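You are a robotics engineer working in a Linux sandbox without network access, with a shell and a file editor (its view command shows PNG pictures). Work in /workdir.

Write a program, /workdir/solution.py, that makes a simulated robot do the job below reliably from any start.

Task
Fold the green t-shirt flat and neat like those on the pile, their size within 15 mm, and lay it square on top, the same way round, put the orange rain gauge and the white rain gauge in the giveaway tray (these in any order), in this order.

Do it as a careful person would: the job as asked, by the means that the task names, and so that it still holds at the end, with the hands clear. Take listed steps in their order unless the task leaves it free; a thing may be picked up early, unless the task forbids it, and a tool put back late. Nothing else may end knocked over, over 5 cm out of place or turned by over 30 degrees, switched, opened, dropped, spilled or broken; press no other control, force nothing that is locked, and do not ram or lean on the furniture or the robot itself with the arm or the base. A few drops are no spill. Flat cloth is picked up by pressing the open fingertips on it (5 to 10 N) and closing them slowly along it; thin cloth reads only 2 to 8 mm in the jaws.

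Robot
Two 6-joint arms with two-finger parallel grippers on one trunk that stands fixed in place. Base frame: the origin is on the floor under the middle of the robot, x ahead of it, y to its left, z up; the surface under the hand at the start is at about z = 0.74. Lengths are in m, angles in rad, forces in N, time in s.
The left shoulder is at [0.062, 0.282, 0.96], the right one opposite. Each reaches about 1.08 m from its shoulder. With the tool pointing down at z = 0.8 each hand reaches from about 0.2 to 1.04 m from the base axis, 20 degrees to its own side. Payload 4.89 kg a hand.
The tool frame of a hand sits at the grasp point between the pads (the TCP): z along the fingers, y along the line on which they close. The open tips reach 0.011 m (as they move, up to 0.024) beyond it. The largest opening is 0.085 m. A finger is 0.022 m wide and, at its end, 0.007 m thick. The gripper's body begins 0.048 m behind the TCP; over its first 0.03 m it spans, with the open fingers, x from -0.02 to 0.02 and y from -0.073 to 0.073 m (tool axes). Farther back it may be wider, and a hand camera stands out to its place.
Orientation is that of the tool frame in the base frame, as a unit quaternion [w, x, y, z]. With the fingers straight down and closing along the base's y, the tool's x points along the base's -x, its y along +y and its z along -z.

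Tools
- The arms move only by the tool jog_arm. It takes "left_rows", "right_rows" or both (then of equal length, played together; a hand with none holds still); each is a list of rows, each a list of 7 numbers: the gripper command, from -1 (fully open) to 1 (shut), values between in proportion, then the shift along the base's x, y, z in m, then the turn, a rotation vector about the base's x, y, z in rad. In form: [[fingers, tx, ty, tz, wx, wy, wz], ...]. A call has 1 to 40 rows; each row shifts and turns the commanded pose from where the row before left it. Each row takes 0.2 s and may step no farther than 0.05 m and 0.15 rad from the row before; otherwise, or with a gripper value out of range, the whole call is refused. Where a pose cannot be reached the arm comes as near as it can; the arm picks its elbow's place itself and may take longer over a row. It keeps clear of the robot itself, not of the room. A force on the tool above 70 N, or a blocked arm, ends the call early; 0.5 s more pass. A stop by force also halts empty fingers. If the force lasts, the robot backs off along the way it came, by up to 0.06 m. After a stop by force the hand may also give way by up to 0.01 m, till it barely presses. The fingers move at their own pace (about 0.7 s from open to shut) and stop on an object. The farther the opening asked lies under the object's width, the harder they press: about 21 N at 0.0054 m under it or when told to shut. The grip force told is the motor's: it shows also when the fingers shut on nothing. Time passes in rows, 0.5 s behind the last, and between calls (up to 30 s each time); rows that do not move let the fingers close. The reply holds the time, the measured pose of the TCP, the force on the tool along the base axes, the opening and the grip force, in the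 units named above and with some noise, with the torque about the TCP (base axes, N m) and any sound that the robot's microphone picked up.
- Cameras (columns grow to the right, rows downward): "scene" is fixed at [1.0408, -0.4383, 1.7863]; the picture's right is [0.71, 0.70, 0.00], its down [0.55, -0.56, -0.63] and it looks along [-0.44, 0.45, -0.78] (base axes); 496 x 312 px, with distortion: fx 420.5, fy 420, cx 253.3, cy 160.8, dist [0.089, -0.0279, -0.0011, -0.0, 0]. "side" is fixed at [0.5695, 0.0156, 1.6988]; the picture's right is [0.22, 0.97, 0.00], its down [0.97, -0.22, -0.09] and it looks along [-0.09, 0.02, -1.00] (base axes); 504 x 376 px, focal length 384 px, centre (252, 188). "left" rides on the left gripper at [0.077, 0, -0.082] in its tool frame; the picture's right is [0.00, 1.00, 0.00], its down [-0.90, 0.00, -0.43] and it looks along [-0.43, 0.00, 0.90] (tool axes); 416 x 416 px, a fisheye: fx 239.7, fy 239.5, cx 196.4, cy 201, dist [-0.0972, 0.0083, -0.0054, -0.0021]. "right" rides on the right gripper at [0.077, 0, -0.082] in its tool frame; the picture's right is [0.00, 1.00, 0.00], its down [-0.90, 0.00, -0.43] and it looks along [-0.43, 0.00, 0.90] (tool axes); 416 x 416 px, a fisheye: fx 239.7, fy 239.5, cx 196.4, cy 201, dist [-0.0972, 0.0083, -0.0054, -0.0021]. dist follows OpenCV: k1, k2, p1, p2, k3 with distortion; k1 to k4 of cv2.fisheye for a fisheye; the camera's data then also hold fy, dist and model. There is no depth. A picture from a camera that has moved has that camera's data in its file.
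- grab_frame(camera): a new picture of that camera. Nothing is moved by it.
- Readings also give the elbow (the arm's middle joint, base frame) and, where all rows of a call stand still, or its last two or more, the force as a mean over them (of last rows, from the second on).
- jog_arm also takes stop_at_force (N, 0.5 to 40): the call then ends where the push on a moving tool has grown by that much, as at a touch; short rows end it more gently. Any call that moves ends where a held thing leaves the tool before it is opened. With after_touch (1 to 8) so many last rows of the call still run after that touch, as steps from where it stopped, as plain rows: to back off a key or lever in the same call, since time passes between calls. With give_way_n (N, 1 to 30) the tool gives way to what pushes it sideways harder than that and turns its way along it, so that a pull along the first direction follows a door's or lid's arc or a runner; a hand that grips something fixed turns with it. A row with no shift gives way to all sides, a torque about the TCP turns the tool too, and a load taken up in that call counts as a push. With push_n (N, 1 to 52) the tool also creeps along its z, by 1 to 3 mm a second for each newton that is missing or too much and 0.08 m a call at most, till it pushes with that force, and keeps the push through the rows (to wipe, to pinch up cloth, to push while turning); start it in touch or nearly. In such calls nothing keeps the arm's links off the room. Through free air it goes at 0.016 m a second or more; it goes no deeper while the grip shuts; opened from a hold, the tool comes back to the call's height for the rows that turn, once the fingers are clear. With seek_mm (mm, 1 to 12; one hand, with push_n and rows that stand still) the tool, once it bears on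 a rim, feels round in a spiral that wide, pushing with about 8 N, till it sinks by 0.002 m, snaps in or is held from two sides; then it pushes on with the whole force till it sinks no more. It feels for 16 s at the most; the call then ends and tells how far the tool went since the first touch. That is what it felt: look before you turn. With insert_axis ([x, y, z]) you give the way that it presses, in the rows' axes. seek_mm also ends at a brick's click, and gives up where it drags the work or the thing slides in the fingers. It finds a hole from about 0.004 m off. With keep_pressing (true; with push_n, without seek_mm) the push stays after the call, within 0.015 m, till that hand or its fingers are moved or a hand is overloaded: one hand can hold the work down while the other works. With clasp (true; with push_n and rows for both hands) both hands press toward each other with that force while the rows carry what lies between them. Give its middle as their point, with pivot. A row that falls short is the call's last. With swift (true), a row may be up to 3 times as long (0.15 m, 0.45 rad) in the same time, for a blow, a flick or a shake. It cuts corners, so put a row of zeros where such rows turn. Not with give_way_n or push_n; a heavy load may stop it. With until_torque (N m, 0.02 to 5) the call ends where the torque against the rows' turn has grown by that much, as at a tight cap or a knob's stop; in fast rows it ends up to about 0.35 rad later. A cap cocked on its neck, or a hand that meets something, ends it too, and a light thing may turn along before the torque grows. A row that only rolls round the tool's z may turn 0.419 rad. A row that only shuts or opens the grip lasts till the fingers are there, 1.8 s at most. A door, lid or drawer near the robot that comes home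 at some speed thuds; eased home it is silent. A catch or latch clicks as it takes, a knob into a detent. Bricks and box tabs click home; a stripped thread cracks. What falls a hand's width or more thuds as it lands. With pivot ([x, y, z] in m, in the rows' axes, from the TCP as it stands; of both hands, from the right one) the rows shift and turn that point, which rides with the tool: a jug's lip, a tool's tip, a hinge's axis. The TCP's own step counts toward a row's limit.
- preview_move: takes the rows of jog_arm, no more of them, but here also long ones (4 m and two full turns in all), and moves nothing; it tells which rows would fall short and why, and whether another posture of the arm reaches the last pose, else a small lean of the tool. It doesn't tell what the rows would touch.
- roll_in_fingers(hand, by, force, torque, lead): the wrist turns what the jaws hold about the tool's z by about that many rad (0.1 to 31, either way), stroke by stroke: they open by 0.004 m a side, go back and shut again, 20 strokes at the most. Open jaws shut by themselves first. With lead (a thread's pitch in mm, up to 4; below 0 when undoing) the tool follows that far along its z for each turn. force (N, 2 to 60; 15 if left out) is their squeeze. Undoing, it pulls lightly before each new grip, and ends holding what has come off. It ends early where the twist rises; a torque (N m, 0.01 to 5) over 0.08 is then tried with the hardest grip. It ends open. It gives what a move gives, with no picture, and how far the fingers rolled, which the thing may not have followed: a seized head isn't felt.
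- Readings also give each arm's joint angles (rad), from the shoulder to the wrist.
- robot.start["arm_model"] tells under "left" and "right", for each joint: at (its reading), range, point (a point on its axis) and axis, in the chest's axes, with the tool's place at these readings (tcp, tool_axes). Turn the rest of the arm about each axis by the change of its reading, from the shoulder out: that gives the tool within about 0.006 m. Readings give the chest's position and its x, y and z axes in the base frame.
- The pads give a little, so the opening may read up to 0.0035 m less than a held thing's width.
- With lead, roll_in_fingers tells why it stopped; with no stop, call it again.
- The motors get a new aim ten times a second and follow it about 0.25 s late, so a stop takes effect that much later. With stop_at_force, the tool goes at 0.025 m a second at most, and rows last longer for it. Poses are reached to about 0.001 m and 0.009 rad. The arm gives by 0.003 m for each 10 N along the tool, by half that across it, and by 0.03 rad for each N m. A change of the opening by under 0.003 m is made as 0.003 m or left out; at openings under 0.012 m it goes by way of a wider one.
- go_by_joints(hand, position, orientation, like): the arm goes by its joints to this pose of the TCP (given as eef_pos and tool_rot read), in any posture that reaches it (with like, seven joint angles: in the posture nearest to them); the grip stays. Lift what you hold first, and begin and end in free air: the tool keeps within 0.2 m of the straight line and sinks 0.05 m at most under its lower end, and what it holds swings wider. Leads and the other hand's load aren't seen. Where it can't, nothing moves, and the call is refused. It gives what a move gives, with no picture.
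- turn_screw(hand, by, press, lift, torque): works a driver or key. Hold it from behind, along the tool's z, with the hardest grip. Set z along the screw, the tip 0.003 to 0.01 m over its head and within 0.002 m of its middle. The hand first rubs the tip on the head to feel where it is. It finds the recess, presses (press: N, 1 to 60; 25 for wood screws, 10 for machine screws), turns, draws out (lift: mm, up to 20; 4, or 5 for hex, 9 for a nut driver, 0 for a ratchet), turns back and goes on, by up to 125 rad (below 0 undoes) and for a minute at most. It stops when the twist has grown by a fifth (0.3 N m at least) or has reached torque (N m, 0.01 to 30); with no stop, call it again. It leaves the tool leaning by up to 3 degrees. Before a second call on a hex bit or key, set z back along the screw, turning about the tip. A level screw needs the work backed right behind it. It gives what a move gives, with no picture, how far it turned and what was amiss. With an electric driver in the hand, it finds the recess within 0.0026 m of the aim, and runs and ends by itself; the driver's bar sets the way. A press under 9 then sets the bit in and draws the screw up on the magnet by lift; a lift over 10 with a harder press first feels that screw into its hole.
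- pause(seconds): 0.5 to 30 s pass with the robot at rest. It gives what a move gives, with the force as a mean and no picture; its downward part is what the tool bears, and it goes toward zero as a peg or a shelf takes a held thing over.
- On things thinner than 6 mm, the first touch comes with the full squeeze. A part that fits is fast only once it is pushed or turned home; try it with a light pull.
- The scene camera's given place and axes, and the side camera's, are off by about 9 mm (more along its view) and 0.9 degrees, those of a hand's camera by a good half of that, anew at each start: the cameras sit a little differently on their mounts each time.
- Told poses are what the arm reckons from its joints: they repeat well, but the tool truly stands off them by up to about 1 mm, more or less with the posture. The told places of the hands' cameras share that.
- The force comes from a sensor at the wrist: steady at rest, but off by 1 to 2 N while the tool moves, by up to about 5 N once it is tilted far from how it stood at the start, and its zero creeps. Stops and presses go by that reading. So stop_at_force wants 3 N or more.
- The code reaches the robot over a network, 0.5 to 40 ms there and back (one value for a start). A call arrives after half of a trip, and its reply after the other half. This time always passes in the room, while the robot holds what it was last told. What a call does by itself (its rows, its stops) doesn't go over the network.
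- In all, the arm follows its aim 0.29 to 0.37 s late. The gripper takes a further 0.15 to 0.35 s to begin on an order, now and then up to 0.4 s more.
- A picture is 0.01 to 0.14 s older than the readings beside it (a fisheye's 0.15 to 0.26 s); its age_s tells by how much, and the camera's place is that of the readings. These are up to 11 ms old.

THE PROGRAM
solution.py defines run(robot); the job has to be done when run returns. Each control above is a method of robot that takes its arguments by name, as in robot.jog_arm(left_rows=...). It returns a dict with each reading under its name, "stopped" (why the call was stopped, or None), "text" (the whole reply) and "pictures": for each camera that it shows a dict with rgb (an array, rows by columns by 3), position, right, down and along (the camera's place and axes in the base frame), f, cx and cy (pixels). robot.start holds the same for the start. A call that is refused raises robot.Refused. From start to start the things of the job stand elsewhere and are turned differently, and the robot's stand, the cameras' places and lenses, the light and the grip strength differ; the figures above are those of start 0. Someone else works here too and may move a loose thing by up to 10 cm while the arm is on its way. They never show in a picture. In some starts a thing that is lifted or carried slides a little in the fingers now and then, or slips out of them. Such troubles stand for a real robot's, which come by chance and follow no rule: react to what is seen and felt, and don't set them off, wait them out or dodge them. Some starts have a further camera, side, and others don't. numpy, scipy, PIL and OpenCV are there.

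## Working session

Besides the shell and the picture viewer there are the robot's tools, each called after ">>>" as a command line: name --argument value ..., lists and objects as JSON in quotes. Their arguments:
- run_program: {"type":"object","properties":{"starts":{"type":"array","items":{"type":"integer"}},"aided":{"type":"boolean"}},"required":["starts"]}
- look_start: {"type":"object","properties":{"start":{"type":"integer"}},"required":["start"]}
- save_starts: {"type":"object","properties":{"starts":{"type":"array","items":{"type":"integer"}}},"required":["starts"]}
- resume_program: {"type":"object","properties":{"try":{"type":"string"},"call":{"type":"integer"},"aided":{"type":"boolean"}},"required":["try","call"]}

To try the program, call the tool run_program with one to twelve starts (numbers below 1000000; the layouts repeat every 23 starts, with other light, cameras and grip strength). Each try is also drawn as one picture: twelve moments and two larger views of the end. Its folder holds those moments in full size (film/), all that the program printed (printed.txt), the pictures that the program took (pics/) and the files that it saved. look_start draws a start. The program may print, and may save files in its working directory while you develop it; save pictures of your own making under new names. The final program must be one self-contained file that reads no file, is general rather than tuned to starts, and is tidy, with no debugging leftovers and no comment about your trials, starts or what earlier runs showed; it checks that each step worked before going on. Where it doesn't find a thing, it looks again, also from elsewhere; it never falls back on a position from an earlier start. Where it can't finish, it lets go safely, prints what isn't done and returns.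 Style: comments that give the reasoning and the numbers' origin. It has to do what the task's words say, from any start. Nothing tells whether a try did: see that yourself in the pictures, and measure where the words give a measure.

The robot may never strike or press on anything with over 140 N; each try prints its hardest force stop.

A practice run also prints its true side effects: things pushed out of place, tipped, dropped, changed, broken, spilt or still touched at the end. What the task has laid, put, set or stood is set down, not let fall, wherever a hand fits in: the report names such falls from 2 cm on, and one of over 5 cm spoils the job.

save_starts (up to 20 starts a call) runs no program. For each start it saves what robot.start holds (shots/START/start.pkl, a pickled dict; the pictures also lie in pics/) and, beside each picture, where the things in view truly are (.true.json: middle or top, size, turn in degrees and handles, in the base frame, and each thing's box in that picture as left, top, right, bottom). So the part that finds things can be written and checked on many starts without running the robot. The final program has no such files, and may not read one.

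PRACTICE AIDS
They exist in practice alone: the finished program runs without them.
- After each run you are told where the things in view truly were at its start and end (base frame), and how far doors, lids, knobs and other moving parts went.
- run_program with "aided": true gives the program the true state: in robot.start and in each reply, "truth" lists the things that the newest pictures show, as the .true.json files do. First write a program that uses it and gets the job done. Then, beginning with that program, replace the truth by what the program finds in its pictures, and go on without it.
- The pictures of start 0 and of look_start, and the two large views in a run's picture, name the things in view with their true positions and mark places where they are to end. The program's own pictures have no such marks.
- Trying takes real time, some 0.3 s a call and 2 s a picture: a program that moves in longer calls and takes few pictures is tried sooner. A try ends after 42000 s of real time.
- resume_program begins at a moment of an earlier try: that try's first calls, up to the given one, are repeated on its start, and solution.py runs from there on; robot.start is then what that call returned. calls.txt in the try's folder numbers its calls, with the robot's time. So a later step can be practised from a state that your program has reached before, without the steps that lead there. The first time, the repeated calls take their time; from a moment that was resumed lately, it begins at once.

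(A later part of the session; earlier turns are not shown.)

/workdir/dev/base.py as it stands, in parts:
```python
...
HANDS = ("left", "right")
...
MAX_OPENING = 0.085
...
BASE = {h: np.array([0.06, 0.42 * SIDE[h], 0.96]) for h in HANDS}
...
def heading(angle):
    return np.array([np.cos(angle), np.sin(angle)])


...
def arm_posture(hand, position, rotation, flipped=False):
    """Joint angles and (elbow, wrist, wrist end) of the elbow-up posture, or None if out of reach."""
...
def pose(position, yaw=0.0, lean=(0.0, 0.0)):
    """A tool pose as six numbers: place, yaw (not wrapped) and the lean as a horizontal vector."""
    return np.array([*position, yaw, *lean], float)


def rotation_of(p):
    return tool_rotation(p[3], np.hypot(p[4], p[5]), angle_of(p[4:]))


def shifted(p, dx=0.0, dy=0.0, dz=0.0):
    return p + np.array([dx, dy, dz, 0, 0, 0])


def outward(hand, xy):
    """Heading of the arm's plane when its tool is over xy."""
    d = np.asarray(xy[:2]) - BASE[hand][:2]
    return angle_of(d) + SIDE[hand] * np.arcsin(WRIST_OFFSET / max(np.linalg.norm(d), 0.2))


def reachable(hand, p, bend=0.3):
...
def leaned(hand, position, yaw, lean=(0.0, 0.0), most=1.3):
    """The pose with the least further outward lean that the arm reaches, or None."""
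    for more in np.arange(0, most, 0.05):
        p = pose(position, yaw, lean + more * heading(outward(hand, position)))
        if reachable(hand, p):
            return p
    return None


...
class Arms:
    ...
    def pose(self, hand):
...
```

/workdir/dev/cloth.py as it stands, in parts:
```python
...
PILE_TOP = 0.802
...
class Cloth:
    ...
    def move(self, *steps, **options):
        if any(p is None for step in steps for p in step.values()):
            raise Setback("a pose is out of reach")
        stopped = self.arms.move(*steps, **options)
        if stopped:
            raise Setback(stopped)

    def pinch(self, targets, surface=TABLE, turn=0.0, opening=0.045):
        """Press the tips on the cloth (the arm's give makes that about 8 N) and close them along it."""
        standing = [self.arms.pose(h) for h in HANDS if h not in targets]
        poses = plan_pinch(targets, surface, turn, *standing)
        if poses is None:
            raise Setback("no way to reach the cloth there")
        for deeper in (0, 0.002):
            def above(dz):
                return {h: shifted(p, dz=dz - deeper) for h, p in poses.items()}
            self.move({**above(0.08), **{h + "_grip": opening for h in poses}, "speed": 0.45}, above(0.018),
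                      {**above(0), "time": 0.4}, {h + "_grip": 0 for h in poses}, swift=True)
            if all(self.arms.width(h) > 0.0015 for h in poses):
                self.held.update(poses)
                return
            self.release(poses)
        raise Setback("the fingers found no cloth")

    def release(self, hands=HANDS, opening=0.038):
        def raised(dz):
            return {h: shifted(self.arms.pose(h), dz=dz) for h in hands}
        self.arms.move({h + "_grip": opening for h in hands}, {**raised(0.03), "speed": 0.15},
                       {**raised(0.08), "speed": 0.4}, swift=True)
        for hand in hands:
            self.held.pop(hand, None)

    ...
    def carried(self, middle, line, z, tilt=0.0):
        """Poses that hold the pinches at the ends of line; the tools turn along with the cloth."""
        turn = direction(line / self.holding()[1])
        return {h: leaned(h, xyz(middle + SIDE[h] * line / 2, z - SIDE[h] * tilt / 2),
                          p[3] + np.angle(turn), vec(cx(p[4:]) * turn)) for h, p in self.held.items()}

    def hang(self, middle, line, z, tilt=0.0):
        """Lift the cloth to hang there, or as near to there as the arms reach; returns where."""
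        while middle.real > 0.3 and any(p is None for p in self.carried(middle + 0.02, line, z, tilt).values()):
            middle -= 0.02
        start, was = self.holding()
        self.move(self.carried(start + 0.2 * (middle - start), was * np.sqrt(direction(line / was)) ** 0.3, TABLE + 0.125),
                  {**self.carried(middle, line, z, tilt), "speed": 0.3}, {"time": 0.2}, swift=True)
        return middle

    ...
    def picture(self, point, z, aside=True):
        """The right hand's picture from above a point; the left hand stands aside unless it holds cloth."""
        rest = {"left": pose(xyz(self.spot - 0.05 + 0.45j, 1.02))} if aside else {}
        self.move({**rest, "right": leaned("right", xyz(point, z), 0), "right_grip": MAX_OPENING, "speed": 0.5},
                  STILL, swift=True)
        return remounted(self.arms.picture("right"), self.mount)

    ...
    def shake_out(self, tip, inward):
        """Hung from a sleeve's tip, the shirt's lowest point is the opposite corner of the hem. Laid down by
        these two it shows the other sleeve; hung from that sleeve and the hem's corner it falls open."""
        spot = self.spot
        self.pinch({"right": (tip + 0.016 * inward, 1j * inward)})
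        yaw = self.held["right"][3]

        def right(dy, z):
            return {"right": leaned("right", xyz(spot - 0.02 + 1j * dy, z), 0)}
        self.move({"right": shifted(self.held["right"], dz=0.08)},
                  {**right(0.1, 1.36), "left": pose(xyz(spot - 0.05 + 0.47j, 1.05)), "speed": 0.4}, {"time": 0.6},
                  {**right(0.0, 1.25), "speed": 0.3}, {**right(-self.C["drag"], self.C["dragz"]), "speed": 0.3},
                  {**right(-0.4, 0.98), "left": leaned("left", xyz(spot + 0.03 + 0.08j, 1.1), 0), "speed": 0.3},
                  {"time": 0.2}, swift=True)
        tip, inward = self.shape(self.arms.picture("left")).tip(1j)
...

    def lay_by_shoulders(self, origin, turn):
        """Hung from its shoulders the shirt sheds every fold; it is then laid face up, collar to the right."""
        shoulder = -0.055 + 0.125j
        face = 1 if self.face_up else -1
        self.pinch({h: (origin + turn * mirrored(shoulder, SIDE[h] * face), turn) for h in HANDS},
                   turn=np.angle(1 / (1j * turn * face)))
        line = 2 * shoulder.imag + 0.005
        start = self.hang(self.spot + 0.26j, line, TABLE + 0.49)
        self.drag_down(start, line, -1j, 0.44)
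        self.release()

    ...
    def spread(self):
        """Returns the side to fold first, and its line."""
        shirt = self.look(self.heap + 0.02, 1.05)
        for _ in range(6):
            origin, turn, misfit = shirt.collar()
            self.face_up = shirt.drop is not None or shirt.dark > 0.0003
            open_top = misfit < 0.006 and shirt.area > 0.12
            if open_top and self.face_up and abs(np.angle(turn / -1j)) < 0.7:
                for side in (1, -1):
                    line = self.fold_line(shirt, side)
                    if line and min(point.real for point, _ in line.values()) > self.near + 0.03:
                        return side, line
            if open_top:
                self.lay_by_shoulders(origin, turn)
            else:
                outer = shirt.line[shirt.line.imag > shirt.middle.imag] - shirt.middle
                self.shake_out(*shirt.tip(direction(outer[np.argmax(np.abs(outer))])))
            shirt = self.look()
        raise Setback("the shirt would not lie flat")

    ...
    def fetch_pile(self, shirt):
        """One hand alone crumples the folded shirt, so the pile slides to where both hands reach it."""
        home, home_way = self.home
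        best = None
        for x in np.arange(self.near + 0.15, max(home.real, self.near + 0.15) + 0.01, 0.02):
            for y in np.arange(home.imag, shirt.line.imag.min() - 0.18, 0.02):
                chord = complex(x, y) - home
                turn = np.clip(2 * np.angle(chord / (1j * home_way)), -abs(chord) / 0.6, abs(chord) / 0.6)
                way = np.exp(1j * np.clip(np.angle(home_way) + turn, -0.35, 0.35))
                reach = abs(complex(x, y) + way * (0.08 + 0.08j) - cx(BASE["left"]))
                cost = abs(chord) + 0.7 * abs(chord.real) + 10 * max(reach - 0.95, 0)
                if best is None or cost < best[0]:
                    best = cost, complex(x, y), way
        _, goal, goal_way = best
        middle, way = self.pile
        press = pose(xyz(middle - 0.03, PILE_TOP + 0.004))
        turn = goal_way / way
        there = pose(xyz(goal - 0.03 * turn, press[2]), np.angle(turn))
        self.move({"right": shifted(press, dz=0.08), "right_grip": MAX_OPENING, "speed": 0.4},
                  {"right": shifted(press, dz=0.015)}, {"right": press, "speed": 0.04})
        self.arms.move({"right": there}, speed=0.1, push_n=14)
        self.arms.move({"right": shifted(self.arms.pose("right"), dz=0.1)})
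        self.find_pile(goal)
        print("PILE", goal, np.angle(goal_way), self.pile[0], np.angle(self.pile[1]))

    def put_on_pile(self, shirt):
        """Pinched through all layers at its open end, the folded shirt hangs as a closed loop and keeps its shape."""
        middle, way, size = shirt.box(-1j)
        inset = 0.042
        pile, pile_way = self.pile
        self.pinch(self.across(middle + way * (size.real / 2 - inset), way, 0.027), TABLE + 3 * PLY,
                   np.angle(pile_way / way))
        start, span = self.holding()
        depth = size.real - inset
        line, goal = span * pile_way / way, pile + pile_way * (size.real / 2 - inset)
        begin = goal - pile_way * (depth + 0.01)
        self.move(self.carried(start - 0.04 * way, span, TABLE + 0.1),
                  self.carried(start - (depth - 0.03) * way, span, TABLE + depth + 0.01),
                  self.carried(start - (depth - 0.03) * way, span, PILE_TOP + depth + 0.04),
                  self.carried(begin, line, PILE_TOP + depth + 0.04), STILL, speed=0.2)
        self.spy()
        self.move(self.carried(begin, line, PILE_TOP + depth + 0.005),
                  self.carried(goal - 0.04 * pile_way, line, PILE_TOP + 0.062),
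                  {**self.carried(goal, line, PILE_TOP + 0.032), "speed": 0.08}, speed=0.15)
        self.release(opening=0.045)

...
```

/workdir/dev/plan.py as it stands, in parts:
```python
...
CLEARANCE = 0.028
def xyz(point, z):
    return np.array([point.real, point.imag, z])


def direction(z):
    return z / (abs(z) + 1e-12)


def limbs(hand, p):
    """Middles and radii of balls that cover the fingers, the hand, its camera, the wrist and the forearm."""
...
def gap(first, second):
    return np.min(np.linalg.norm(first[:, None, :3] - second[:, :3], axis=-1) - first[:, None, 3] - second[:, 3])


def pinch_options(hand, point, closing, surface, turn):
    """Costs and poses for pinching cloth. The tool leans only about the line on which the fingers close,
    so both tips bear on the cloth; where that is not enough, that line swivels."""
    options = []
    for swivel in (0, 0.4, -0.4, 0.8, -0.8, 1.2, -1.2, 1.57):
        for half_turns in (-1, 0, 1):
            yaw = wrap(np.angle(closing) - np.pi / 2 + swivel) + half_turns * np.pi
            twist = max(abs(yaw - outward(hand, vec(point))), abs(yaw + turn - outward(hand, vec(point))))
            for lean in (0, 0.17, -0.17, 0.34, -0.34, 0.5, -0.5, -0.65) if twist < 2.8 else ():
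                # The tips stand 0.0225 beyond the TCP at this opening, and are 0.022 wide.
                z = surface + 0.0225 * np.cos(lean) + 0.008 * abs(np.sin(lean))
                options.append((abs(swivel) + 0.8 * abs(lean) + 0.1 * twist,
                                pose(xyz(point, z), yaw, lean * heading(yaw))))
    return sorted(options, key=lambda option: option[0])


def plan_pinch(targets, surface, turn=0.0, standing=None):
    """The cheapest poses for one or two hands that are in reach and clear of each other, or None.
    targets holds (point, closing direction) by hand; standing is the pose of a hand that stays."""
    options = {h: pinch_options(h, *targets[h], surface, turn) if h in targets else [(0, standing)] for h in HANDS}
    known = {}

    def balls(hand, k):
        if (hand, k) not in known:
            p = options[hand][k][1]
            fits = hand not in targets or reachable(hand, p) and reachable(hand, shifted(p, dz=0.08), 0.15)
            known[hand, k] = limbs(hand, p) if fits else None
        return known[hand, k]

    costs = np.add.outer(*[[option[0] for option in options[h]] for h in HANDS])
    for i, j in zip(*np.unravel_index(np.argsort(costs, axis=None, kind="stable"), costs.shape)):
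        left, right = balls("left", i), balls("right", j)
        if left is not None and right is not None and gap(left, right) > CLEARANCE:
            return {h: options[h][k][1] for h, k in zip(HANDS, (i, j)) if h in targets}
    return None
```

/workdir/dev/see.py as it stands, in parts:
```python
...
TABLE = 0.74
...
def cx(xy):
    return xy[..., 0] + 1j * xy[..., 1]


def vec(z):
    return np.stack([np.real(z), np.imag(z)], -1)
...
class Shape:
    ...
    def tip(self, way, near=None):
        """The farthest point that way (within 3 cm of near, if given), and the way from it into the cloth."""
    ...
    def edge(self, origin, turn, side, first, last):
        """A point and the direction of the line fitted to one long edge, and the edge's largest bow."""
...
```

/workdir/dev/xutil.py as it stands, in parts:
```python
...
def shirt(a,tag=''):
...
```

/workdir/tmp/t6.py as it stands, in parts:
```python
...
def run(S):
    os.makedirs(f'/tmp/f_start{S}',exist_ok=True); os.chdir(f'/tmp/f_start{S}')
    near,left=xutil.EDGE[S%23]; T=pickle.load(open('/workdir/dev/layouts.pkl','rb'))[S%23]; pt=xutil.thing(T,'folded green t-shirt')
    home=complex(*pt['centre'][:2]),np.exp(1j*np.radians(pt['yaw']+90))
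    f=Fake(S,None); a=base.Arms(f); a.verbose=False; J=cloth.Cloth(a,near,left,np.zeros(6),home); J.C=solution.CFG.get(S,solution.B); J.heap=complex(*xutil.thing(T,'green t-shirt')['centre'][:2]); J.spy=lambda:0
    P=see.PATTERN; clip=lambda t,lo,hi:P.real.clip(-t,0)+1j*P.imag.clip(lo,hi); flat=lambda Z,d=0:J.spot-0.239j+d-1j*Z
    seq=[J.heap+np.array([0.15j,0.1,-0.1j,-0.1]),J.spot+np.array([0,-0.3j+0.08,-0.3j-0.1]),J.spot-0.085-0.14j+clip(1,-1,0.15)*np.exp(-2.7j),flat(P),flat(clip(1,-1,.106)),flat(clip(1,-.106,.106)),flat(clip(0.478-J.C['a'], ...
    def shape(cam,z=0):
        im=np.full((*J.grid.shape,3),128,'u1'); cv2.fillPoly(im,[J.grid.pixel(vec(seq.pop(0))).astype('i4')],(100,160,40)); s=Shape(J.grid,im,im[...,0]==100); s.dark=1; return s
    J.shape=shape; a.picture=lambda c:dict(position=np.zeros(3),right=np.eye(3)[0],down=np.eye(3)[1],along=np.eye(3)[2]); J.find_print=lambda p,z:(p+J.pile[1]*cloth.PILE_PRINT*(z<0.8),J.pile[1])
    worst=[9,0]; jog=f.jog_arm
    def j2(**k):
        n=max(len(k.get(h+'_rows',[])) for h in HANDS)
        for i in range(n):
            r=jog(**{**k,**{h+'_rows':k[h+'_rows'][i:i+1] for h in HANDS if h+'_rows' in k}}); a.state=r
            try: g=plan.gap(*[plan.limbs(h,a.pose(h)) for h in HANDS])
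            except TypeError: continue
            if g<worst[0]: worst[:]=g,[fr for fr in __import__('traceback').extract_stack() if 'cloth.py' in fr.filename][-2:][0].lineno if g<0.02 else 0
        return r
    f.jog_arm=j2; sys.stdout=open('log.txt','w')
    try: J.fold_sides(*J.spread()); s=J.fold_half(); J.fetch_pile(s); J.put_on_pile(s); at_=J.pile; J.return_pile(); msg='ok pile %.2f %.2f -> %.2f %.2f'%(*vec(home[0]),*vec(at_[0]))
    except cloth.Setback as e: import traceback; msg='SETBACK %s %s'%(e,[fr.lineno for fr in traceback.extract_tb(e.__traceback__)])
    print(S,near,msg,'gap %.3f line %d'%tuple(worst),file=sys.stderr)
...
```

```bash
cd /workdir && python - <<'E'
def sub(f,*pairs):
    s=open(f).read()
    for a,b in pairs:
        assert s.count(a)==1,(f,a,s.count(a)); s=s.replace(a,b)
    open(f,'w').write(s)
open('/workdir/tmp/sub.py','w').write('''def sub(f,*pairs):
    s=open(f).read()
    for a,b in pairs:
        assert s.count(a)==1,(f,a,s.count(a)); s=s.replace(a,b)
    open(f,'w').write(s)
''')
sub('dev/base.py',('''    """The pose with the least further outward lean that the arm reaches, or None."""
    for more in np.arange(0, most, 0.05):
        p = pose(position, yaw, lean + more * heading(outward(hand, position)))
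''','''    """The pose that the arm reaches with the least further lean (outward, or inward near its base), or None."""
    way = heading(outward(hand, position)) * np.sign(np.linalg.norm(position[:2] - BASE[hand][:2]) - 0.5)
    for more in np.arange(0, most, 0.05):
        p = pose(position, yaw, lean + more * way)
'''))
sub('dev/plan.py',('def pinch_options(hand, point, closing, surface, turn):','def pinch_options(hand, point, closing, surface, turn, shift):'),
 ('abs(yaw + turn - outward(hand, vec(point))))','abs(yaw + turn - outward(hand, vec(point + shift))))'),
 ('def plan_pinch(targets, surface, turn=0.0, standing=None):','def plan_pinch(targets, surface, turn=0.0, shift=0.0, standing=None):'),
 ('targets holds (point, closing direction) by hand; standing is the pose of a hand that stays."""','targets holds (point, closing direction) by hand; the wrists keep room for the turn and shift to come;\n    standing is the pose of a hand that stays."""'),
 ('pinch_options(h, *targets[h], surface, turn) if h in targets else [(0, standing)] for h in HANDS}','pinch_options(h, *targets[h], surface, turn, shift) if h in targets else [(0, standing)]\n               for h in HANDS}'))
sub('dev/cloth.py',('def pinch(self, targets, surface=TABLE, turn=0.0, opening=0.045):','def pinch(self, targets, surface=TABLE, turn=0.0, shift=0.0, opening=0.045):'),
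 ('plan_pinch(targets, surface, turn, *standing)','plan_pinch(targets, surface, turn, shift, *standing)'),
 ('np.angle(pile_way / way))\n','np.angle(pile_way / way), pile - middle)\n'),
 ('''            return {h: shifted(self.arms.pose(h), dz=dz) for h in hands}
''','''            poses = {h: shifted(self.arms.pose(h), dz=dz) for h in hands}
            return {h: leaned(h, p[:3], p[3], p[4:]) if not reachable(h, p, 0.1) else p for h, p in poses.items()}
'''),
 ('''        rest = {"left": pose(xyz(self.spot - 0.05 + 0.45j, 1.02))} if aside else {}
        self.move({**rest, "right": leaned("right", xyz(point, z), 0), "right_grip": MAX_OPENING, "speed": 0.5},
                  STILL, swift=True)
''','''        rest = {"left": pose(xyz(complex(max(self.spot.real - 0.05, 0.5), self.spot.imag + 0.45), 1.02))}
        there = {"right": leaned("right", xyz(point, z), 0), "right_grip": MAX_OPENING}
        crowded = abs(cx(self.arms.pose("left")) - point) < 0.25
        steps = [there] if not aside else [rest, there] if crowded else [{**rest, **there}]
        self.move(*steps, STILL, speed=0.6, swift=True)
'''),
 ('''        self.pinch({"right": (tip + 0.016 * inward, 1j * inward)})
        yaw = self.held["right"][3]
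''','''        self.pinch({"right": (tip + 0.016 * inward, 1j * inward)})
'''),
 ('''                self.shake_out(*shirt.tip(direction(outer[np.argmax(np.abs(outer))])))
''','''                tip, inward = shirt.tip(direction(outer[np.argmax(np.abs(outer))]))
                if abs(tip - cx(BASE["right"])) < 0.95:
                    self.shake_out(tip, inward)
                else:
                    self.draw_nearer(tip, inward)
'''),
 ('''    def lay_by_shoulders(self''','''    def draw_nearer(self, tip, inward):
        """The left hand draws a tip that the right one cannot reach toward the table's near edge."""
        self.move({"right": pose(xyz(self.spot - 0.1 - 0.35j, 1.05))}, speed=0.6, swift=True)
        self.pinch({"left": (tip + 0.016 * inward, 1j * inward)})
        p = self.held["left"]
        goal = complex(self.near + 0.08, min(tip.imag, 0.42 - self.near / 2.5))
        self.move({"left": shifted(p, dz=0.03)}, {"left": pose(xyz(goal, p[2] + 0.03), p[3])},
                  {"left": pose(xyz(goal, TABLE + 0.03), p[3])})
        self.release(["left"])

    def lay_by_shoulders(self'''))
E
python tmp/t6.py $(seq 0 22) 2>&1 | tail -30
```

```text
0 0.4 ok pile 0.65 -0.53 -> 0.61 -0.41 gap -0.074 line 354
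1 0.3 ok pile 0.51 -0.61 -> 0.49 -0.47 gap -0.089 line 354
2 0.55 ok pile 0.86 -0.69 -> 0.74 -0.27 gap -0.085 line 354
3 0.4 ok pile 0.64 -0.70 -> 0.55 -0.46 gap -0.058 line 354
4 0.4 ok pile 0.69 -0.65 -> 0.63 -0.37 gap -0.084 line 354
5 0.6 ok pile 0.93 -0.56 -> 0.75 -0.28 gap -0.082 line 354
6 0.25 ok pile 0.48 -0.56 -> 0.46 -0.48 gap -0.073 line 354
7 0.3 ok pile 0.60 -0.58 -> 0.59 -0.38 gap -0.082 line 354
8 0.2 SETBACK a pose is out of reach [25, 322, 27] gap 0.006 line 267
9 0.35 ok pile 0.57 -0.65 -> 0.52 -0.47 gap -0.076 line 354
10 0.2 ok pile 0.47 -0.32 -> 0.47 -0.32 gap -0.014 line 322
11 0.4 ok pile 0.68 -0.50 -> 0.63 -0.40 gap -0.077 line 354
12 0.45 ok pile 0.63 -0.78 -> 0.60 -0.40 gap -0.095 line 354
13 0.4 ok pile 0.65 -0.49 -> 0.65 -0.33 gap -0.082 line 354
14 0.25 ok pile 0.50 -0.65 -> 0.46 -0.51 gap -0.053 line 354
15 0.4 ok pile 0.68 -0.47 -> 0.65 -0.37 gap -0.072 line 354
16 0.25 ok pile 0.54 -0.50 -> 0.52 -0.40 gap -0.090 line 354
17 0.25 ok pile 0.57 -0.77 -> 0.52 -0.47 gap -0.088 line 354
18 0.25 ok pile 0.44 -0.55 -> 0.42 -0.51 gap -0.076 line 354
19 0.65 ok pile 0.93 -0.69 -> 0.80 -0.21 gap -0.090 line 354
20 0.6 SETBACK no way to reach the cloth there [25, 198, 124, 37] gap 0.276 line 0
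21 0.35 ok pile 0.54 -0.67 -> 0.50 -0.49 gap -0.089 line 354
22 0.55 ok pile 0.80 -0.72 -> 0.70 -0.32 gap -0.084 line 354
```

```bash
cd /workdir && sed -n '267p;322p;354p' dev/cloth.py; grep PUSH /tmp/f_start9/log.txt /tmp/f_start2/log.txt | cut -c1-220
```

```text
        self.release()
        self.move(self.carried(start - 0.04 * way, span, TABLE + 0.1),
            self.move({"right": shifted(before, dz=0.16), "speed": 0.4}, {"right": before}, swift=True)
/tmp/f_start9/log.txt:PUSH (-0-1j) 0.137021916611412 miss (-0+0j) -0.02300000000000005 left (0.01415611166567654-0.04795759263452959j) 0.02300000000000003
/tmp/f_start9/log.txt:PUSH (-0-1j) 0.05000326178151371 miss (-0+0j) -0.02300000000000005 left (4.6803128384009796e-07-1.5855804319508948e-06j) 0.02300000000000003
/tmp/f_start2/log.txt:PUSH (-0-1j) 0.2617185594292246 miss (-0-0j) -0.022999999999999857 left (0.19440450758346706-0.16818203048304325j) 0.02299999999999993
/tmp/f_start2/log.txt:PUSH 1 0.20705701302662333 miss 0j -0.02299999999999981 left (0.03376350542391404-0.037548543212386654j) 0.022999999999999833
/tmp/f_start2/log.txt:PUSH 1 0.050496211698335756 miss 0j -0.02299999999999976 left (-0.005412564167209255-0.00569050871654031j) 0.022999999999999833
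```

```bash
cd /workdir && python - <<'E'
import sys; sys.path.insert(0,'tmp')
from sub import sub
sub('dev/cloth.py',('''        return {h: leaned(h, xyz(middle + SIDE[h] * line / 2, z - SIDE[h] * tilt / 2),
                          p[3] + np.angle(turn), vec(cx(p[4:]) * turn)) for h, p in self.held.items()}
''','''        for apart in (0, 0.1, 0.2, 0.3):
            poses = {h: leaned(h, xyz(middle + SIDE[h] * line / 2, z - SIDE[h] * tilt / 2), p[3] + np.angle(turn),
                               vec(cx(p[4:]) * turn + (h == "right") * apart * direction(line)))
                     for h, p in self.held.items()}
            if any(p is None for p in poses.values()) or gap(*[limbs(h, poses[h]) for h in HANDS]) > CLEARANCE:
                break
        return poses
'''),
('np.arange(self.near + 0.15, max(home.real, self.near + 0.15) + 0.01, 0.02)','np.arange(max(self.near + 0.15, 0.5), self.near + 0.35, 0.02)'))
E
sed -i 's/J.find_print=lambda p,z:(/J.find_print=lambda p,z:J.picture(p+0.06,1.06) and (/' tmp/t6.py; python tmp/t6.py $(seq 0 22) 2>&1 | tail -30 | cut -c1-90
```

```text
0 0.4 ok pile 0.65 -0.53 -> 0.61 -0.41 gap -0.027 line 327
1 0.3 ok pile 0.51 -0.61 -> 0.50 -0.47 gap 0.001 line 327
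2 0.55 ok pile 0.86 -0.69 -> 0.74 -0.27 gap 0.024 line 0
3 0.4 ok pile 0.64 -0.70 -> 0.55 -0.46 gap 0.009 line 327
4 0.4 ok pile 0.69 -0.65 -> 0.63 -0.37 gap 0.016 line 327
5 0.6 ok pile 0.93 -0.56 -> 0.75 -0.28 gap 0.010 line 327
6 0.25 ok pile 0.48 -0.56 -> 0.50 -0.42 gap 0.004 line 327
7 0.3 ok pile 0.60 -0.58 -> 0.56 -0.40 gap 0.017 line 327
8 0.2 SETBACK a pose is out of reach [25, 327, 27] gap 0.029 line 0
9 0.35 ok pile 0.57 -0.65 -> 0.52 -0.47 gap -0.021 line 327
10 0.2 ok pile 0.47 -0.32 -> 0.50 -0.32 gap -0.022 line 327
11 0.4 ok pile 0.68 -0.50 -> 0.63 -0.40 gap -0.025 line 327
12 0.45 ok pile 0.63 -0.78 -> 0.60 -0.40 gap -0.004 line 327
13 0.4 ok pile 0.65 -0.49 -> 0.65 -0.33 gap 0.016 line 327
14 0.25 ok pile 0.50 -0.65 -> 0.50 -0.47 gap 0.019 line 327
15 0.4 ok pile 0.68 -0.47 -> 0.65 -0.37 gap -0.021 line 327
16 0.25 ok pile 0.54 -0.50 -> 0.52 -0.40 gap 0.030 line 0
17 0.25 ok pile 0.57 -0.77 -> 0.52 -0.47 gap 0.008 line 327
18 0.25 ok pile 0.44 -0.55 -> 0.50 -0.43 gap -0.009 line 327
19 0.65 ok pile 0.93 -0.69 -> 0.80 -0.21 gap -0.026 line 327
20 0.6 SETBACK no way to reach the cloth there [25, 203, 129, 37] gap 0.276 line 0
21 0.35 ok pile 0.54 -0.67 -> 0.50 -0.49 gap -0.011 line 327
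22 0.55 ok pile 0.80 -0.72 -> 0.70 -0.32 gap 0.016 line 327
```

```bash
cd /workdir && python - <<'E'
import sys; sys.path.insert(0,'tmp')
from sub import sub
sub('dev/cloth.py',('''    def hang(self, middle''','''    def swung(self, first, last, tilt=0.0):
        """Steps from one (middle, line, height) to another along which the hands keep their distance."""
        (a, line, low), (b, end, high) = first, last
        shares = np.linspace(0, 1, 2 + int(abs(np.angle(end / line)) / 0.35))[1:]
        return [self.carried(a + k * (b - a), line * (end / line) ** k, low + k * (high - low), k * tilt) for k in shares]

    def hang(self, middle'''),
('''        self.move(self.carried(start + 0.2 * (middle - start), was * np.sqrt(direction(line / was)) ** 0.3, TABLE + 0.125),
                  {**self.carried(middle, line, z, tilt), "speed": 0.3}, {"time": 0.2}, swift=True)
''','''        raised = start + 0.2 * (middle - start), was * direction(line / was) ** 0.1, TABLE + 0.125
        self.move(self.carried(*raised), *self.swung(raised, (middle, line, z), tilt), {"time": 0.2}, speed=0.3, swift=True)
'''),
('''                  self.carried(start - (depth - 0.03) * way, span, PILE_TOP + depth + 0.04),
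                  self.carried(begin, line, PILE_TOP + depth + 0.04), STILL, speed=0.2)
''','''                  self.carried(*lifted), *self.swung(lifted, (begin, line, lifted[2])), STILL, speed=0.2)
'''),
('''        begin = goal - pile_way * (depth + 0.01)
''','''        begin = goal - pile_way * (depth + 0.01)
        lifted = start - (depth - 0.03) * way, span, PILE_TOP + depth + 0.04
'''))
E
python tmp/t6.py $(seq 0 22) 2>&1 | tail -30 | cut -c1-90 | grep -v "gap 0.0[2-9].*line 0"; python - <<'E'
import sys; sys.path.insert(0,'/workdir/dev')
from plan import *
for yaw in (1.9,-1.2):
  for x in (0.3,0.35,0.4):
    p=pose([x,-0.6,1.04],yaw,(-0.1,0.32)); print(yaw,x,reachable('right',p),arm_posture('right',p[:3],rotation_of(p)) and arm_posture('right',p[:3],rotation_of(p))[0].round(2),round(outward('right',p),2))
E
```

```text
10 0.2 ok pile 0.47 -0.32 -> 0.50 -0.32 gap 0.007 line 334
20 0.6 SETBACK no way to reach the cloth there [25, 209, 135, 37] gap 0.276 line 0
21 0.35 ok pile 0.54 -0.67 -> 0.50 -0.49 gap 0.017 line 41
1.9 0.3 False [-1.14 -0.33  2.06  1.39  1.53 -3.05] -1.11
1.9 0.35 True [-1.02 -0.23  1.99  1.43  1.49 -2.93] -0.96
1.9 0.4 True [-0.92 -0.13  1.91  1.46  1.46 -2.84] -0.84
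-1.2 0.3 True [-1.14 -0.33  2.06  1.39  1.53  0.05] -1.11
-1.2 0.35 True [-1.02 -0.23  1.99  1.43  1.49  0.17] -0.96
-1.2 0.4 True [-0.92 -0.13  1.91  1.46  1.46  0.26] -0.84
```

>>> run_program --starts '[9,21,26,0,4,17]' --aided true

```text
start 9: the program ran to its end; ended at 204 s after 96 calls; force stops 0; side effects: show pile was pushed out of place; picture: runs/016_start9/film.png
truly, at the start (base frame, m): green t-shirt middle [0.645, -0.23, 0.766], its own corners (two of the hem, then the upper outer ends) [[0.587, -0.245, 0.746], [0.619, -0.202, 0.742], [0.65, -0.264, 0.741], [0.663, -0.085, 0.747]], the middle of its top edge [0.689, -0.197, 0.742], 20% lying open; orange rain gauge middle [0.72, 0.089, 0.788], turned 66.0 degrees; giveaway tray top [0.486, 0.093, 0.744], turned -119.0 degrees; white rain gauge middle [0.527, 0.25, 0.788], turned 171.0 degrees; giveaway tray middle [0.486, 0.093, 0.76], turned -119.0 degrees
truly, at the end (base frame, m): green t-shirt middle [0.462, -0.467, 0.794], its own corners (two of the hem, then the upper outer ends) [[0.431, -0.33, 0.746], [0.354, -0.498, 0.688], [0.494, -0.636, 0.748], [0.486, -0.426, 0.803]], the middle of its top edge [0.597, -0.471, 0.808], 35% lying open; orange rain gauge middle [0.581, 0.51, 0.788], turned 67.0 degrees; giveaway tray top [0.44, 0.479, 0.744], turned -180.0 degrees; white rain gauge middle [0.655, 0.509, 0.788], turned 171.0 degrees; folded green t-shirt middle [0.521, -0.478, 0.792], turned -73.0 degrees; giveaway tray middle [0.44, 0.479, 0.76], turned -180.0 degrees; folded green t-shirt middle [0.525, -0.469, 0.771], turned -72.0 degrees; folded green t-shirt middle [0.522, -0.475, 0.75], turned -74.0 degrees

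start 21: the program ran to its end; ended at 66 s after 43 calls; force stops 0; side effects: show tee is still touched; picture: runs/016_start21/film.png
truly, at the start (base frame, m): green t-shirt middle [0.636, -0.271, 0.766], its own corners (two of the hem, then the upper outer ends) [[0.582, -0.296, 0.746], [0.606, -0.248, 0.742], [0.647, -0.304, 0.741], [0.63, -0.125, 0.747]], the middle of its top edge [0.675, -0.231, 0.742], 20% lying open; orange rain gauge middle [0.689, 0.325, 0.788], turned 70.0 degrees; giveaway tray top [0.559, 0.087, 0.744], turned -61.0 degrees; white rain gauge middle [0.695, 0.245, 0.788], turned 110.0 degrees; giveaway tray middle [0.559, 0.087, 0.76], turned -61.0 degrees
truly, at the end (base frame, m): green t-shirt middle [0.636, -0.271, 0.767], its own corners (two of the hem, then the upper outer ends) [[0.582, -0.296, 0.746], [0.606, -0.248, 0.742], [0.647, -0.304, 0.741], [0.621, -0.128, 0.76]], the middle of its top edge [0.675, -0.231, 0.742], 19% lying open; orange rain gauge middle [0.58, 0.51, 0.788], turned 72.0 degrees; giveaway tray top [0.442, 0.482, 0.744], turned 0.0 degrees; white rain gauge middle [0.654, 0.51, 0.788], turned 109.0 degrees; giveaway tray middle [0.442, 0.482, 0.76], turned 0.0 degrees; sticker box middle [0.995, 0.1, 0.765], turned -97.0 degrees

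start 26: the program ran to its end; ended at 135 s after 67 calls; force stops 0; side effects: none; picture: runs/016_start26/film.png
truly, at the start (base frame, m): green t-shirt middle [0.64, -0.207, 0.766], its own corners (two of the hem, then the upper outer ends) [[0.592, -0.243, 0.746], [0.606, -0.191, 0.742], [0.658, -0.236, 0.741], [0.601, -0.066, 0.747]], the middle of its top edge [0.669, -0.159, 0.742], 20% lying open; orange rain gauge middle [0.77, 0.05, 0.788], turned -114.0 degrees; giveaway tray top [0.524, 0.135, 0.744], turned -73.0 degrees; white rain gauge middle [0.667, 0.138, 0.788], turned 42.0 degrees; giveaway tray middle [0.524, 0.135, 0.76], turned -73.0 degrees
truly, at the end (base frame, m): green t-shirt middle [0.633, -0.084, 0.748], its own corners (two of the hem, then the upper outer ends) [[0.771, 0.112, 0.749], [0.584, 0.147, 0.756], [0.709, -0.096, 0.741], [0.796, -0.239, 0.745]], the middle of its top edge [0.577, -0.246, 0.749], 56% lying open; orange rain gauge middle [0.628, 0.461, 0.788], turned -112.0 degrees; giveaway tray top [0.492, 0.431, 0.744], turned 0.0 degrees; white rain gauge middle [0.704, 0.461, 0.788], turned 43.0 degrees; giveaway tray middle [0.492, 0.431, 0.76], turned 0.0 degrees

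start 0: the program ran to its end; ended at 127 s after 65 calls; force stops 0; side effects: none; picture: runs/016_start0/film.png
truly, at the start (base frame, m): green t-shirt middle [0.683, -0.087, 0.766], its own corners (two of the hem, then the upper outer ends) [[0.625, -0.099, 0.746], [0.659, -0.058, 0.742], [0.687, -0.122, 0.741], [0.709, 0.057, 0.747]], the middle of its top edge [0.73, -0.057, 0.742], 21% lying open; orange rain gauge middle [0.677, 0.161, 0.788], turned 152.0 degrees; giveaway tray top [0.5, 0.247, 0.744], turned -96.0 degrees; white rain gauge middle [0.75, 0.267, 0.788], turned 128.0 degrees; giveaway tray middle [0.5, 0.247, 0.76], turned -96.0 degrees; folded green t-shirt middle [0.652, -0.527, 0.792], turned -67.0 degrees; folded green t-shirt middle [0.655, -0.521, 0.771], turned -66.0 degrees; folded green t-shirt middle [0.653, -0.528, 0.75], turned -69.0 degrees
truly, at the end (base frame, m): green t-shirt middle [0.651, 0.047, 0.747], its own corners (two of the hem, then the upper outer ends) [[0.739, 0.289, 0.745], [0.601, 0.242, 0.742], [0.419, -0.033, 0.748], [0.643, -0.063, 0.741]], the middle of its top edge [0.664, -0.178, 0.742], 68% lying open; orange rain gauge middle [0.629, 0.56, 0.788], turned 151.0 degrees; giveaway tray top [0.489, 0.529, 0.744], turned -180.0 degrees; white rain gauge middle [0.651, 0.413, 0.762], turned -65.0 degrees; giveaway tray middle [0.489, 0.529, 0.76], turned -180.0 degrees

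start 4: the program ran to its end; ended at 91 s after 52 calls; force stops 0; side effects: show tee is still touched; picture: runs/016_start4/film.png
truly, at the start (base frame, m): green t-shirt middle [0.611, -0.26, 0.766], its own corners (two of the hem, then the upper outer ends) [[0.565, -0.298, 0.746], [0.576, -0.246, 0.742], [0.63, -0.29, 0.741], [0.567, -0.121, 0.747]], the middle of its top edge [0.638, -0.212, 0.742], 20% lying open; orange rain gauge middle [0.793, 0.041, 0.788], turned -130.0 degrees; giveaway tray top [0.519, 0.157, 0.744], turned -72.0 degrees; white rain gauge middle [0.776, 0.196, 0.788], turned -39.0 degrees; giveaway tray middle [0.519, 0.157, 0.76], turned -72.0 degrees; folded green t-shirt middle [0.692, -0.654, 0.792], turned -109.0 degrees
truly, at the end (base frame, m): green t-shirt middle [0.734, -0.111, 0.753], its own corners (two of the hem, then the upper outer ends) [[0.732, -0.007, 0.759], [0.833, 0.107, 0.763], [0.528, 0.002, 0.742], [0.91, -0.309, 0.745]], the middle of its top edge [0.652, -0.235, 0.742], 50% lying open; orange rain gauge middle [0.63, 0.46, 0.788], turned -130.0 degrees; giveaway tray top [0.489, 0.432, 0.744], turned 0.0 degrees; white rain gauge middle [0.706, 0.46, 0.788], turned -37.0 degrees; sticker box middle [1.045, 0.05, 0.765], turned -97.0 degrees; brochure box middle [1.045, 0.27, 0.785], turned -86.0 degrees

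start 17: the program ran to its end; ended at 86 s after 52 calls; force stops 0; side effects: show tee is still touched; picture: runs/016_start17/film.png
truly, at the start (base frame, m): green t-shirt middle [0.518, -0.363, 0.766], its own corners (two of the hem, then the upper outer ends) [[0.468, -0.396, 0.746], [0.486, -0.345, 0.742], [0.534, -0.394, 0.741], [0.49, -0.22, 0.747]], the middle of its top edge [0.551, -0.318, 0.742], 20% lying open; orange rain gauge middle [0.696, 0.056, 0.788], turned 91.0 degrees; giveaway tray top [0.415, 0.051, 0.744], turned 144.0 degrees; white rain gauge middle [0.679, 0.145, 0.788], turned -158.0 degrees; giveaway tray middle [0.415, 0.051, 0.76], turned 144.0 degrees; brochure box middle [0.895, 0.22, 0.785], turned -86.0 degrees; sticker box middle [0.895, 0.0, 0.765], turned -97.0 degrees
truly, at the end (base frame, m): green t-shirt middle [0.592, -0.139, 0.751], its own corners (two of the hem, then the upper outer ends) [[0.657, -0.04, 0.742], [0.665, 0.075, 0.781], [0.369, -0.025, 0.749], [0.763, -0.332, 0.743]], the middle of its top edge [0.502, -0.244, 0.742], 52% lying open; orange rain gauge middle [0.479, 0.409, 0.788], turned 91.0 degrees; giveaway tray top [0.34, 0.381, 0.744], turned -180.0 degrees; white rain gauge middle [0.556, 0.409, 0.788], turned -158.0 degrees; sticker box middle [0.895, 0.0, 0.765], turned -97.0 degrees; brochure box middle [0.895, 0.22, 0.785], turned -86.0 degrees
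```

```bash
cd /workdir; for s in 0 4 9 17 21 26; do echo == $s; grep -E "RECT|CHECK|PILE|PUSH|Setback|Error|cloth.py.*line" runs/016_start$s/log.txt | cut -c1-200; done; python tmp/rows.py 016 320 shake,spread,fold,spy,pile
```

```text
== 0
CHECK tuck1 0.005224681503225198 0.09001105513056404 0.47197579841826115 0.12049853959407113
  File "/workdir/dev/cloth.py", line 232, in fold_sides
    raise Setback("the first side is not folded straight")
cloth.Setback: the first side is not folded straight
== 4
  File "/workdir/dev/cloth.py", line 209, in spread
  File "/workdir/dev/cloth.py", line 147, in shake_out
    raise Setback("no free sleeve shows beside the hem")
cloth.Setback: no free sleeve shows beside the hem
== 9
CHECK tuck1 0.003003265985616101 0.0013515633420685983 0.452659758002534 0.10586517692780324
RECT strip (0.48288447992821387+0.21876906784842354j) 0.924768804973708
RECT hem (0.40349334029943423+0.22174002027630746j) 0.9145543941166789
RECT half (0.25028007118879014+0.30619475836374094j) 0.7121014492140917
PILE (0.52-0.46998081466667685j) 0.2991310121913162 (0.5212637055770708-0.47826337189314405j) 0.3034864930623968
  File "/workdir/dev/cloth.py", line 346, in return_pile
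    point, print_way = self.find_print(middle, PILE_TOP + 0.013)
    if m is None: raise Setback('no print')
cloth.Setback: no print
== 17
  File "/workdir/dev/cloth.py", line 209, in spread
  File "/workdir/dev/cloth.py", line 147, in shake_out
    raise Setback("no free sleeve shows beside the hem")
cloth.Setback: no free sleeve shows beside the hem
== 21
  File "/workdir/dev/cloth.py", line 209, in spread
  File "/workdir/dev/cloth.py", line 125, in shake_out
  File "/workdir/dev/cloth.py", line 41, in pinch
  File "/workdir/dev/cloth.py", line 30, in move
    raise Setback(stopped)
cloth.Setback: stopped in row 9 (right hand): the held thing left the tool; the commanded pose is now the measured one
== 26
CHECK tuck1 0.005220779397853668 0.14709124563901202 0.2271364291272693 0.22320452799355364
  File "/workdir/dev/cloth.py", line 232, in fold_sides
    raise Setback("the first side is not folded straight")
cloth.Setback: the first side is not folded straight
['0', '4', '9', '17', '21', '26']
```

```bash
cd /workdir && python tmp/rows.py 016 380 shake,spread,fold_sides 0,4,9,17,26; ls runs/016_start9/v*
```

```text
['0', '4', '9', '17', '26']
runs/016_start9/v01_spread.png
runs/016_start9/v02_shake_out.png
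runs/016_start9/v03_shake_out.png
runs/016_start9/v04_spread.png
runs/016_start9/v05_fold_sides.png
runs/016_start9/v06_fold_half.png
runs/016_start9/v07_fold_half.png
runs/016_start9/v08_fold_half.png
runs/016_start9/v09_pile.png
runs/016_start9/v10_spy.png
runs/016_start9/v11_spy.png
runs/016_start9/v12_pile.png
```

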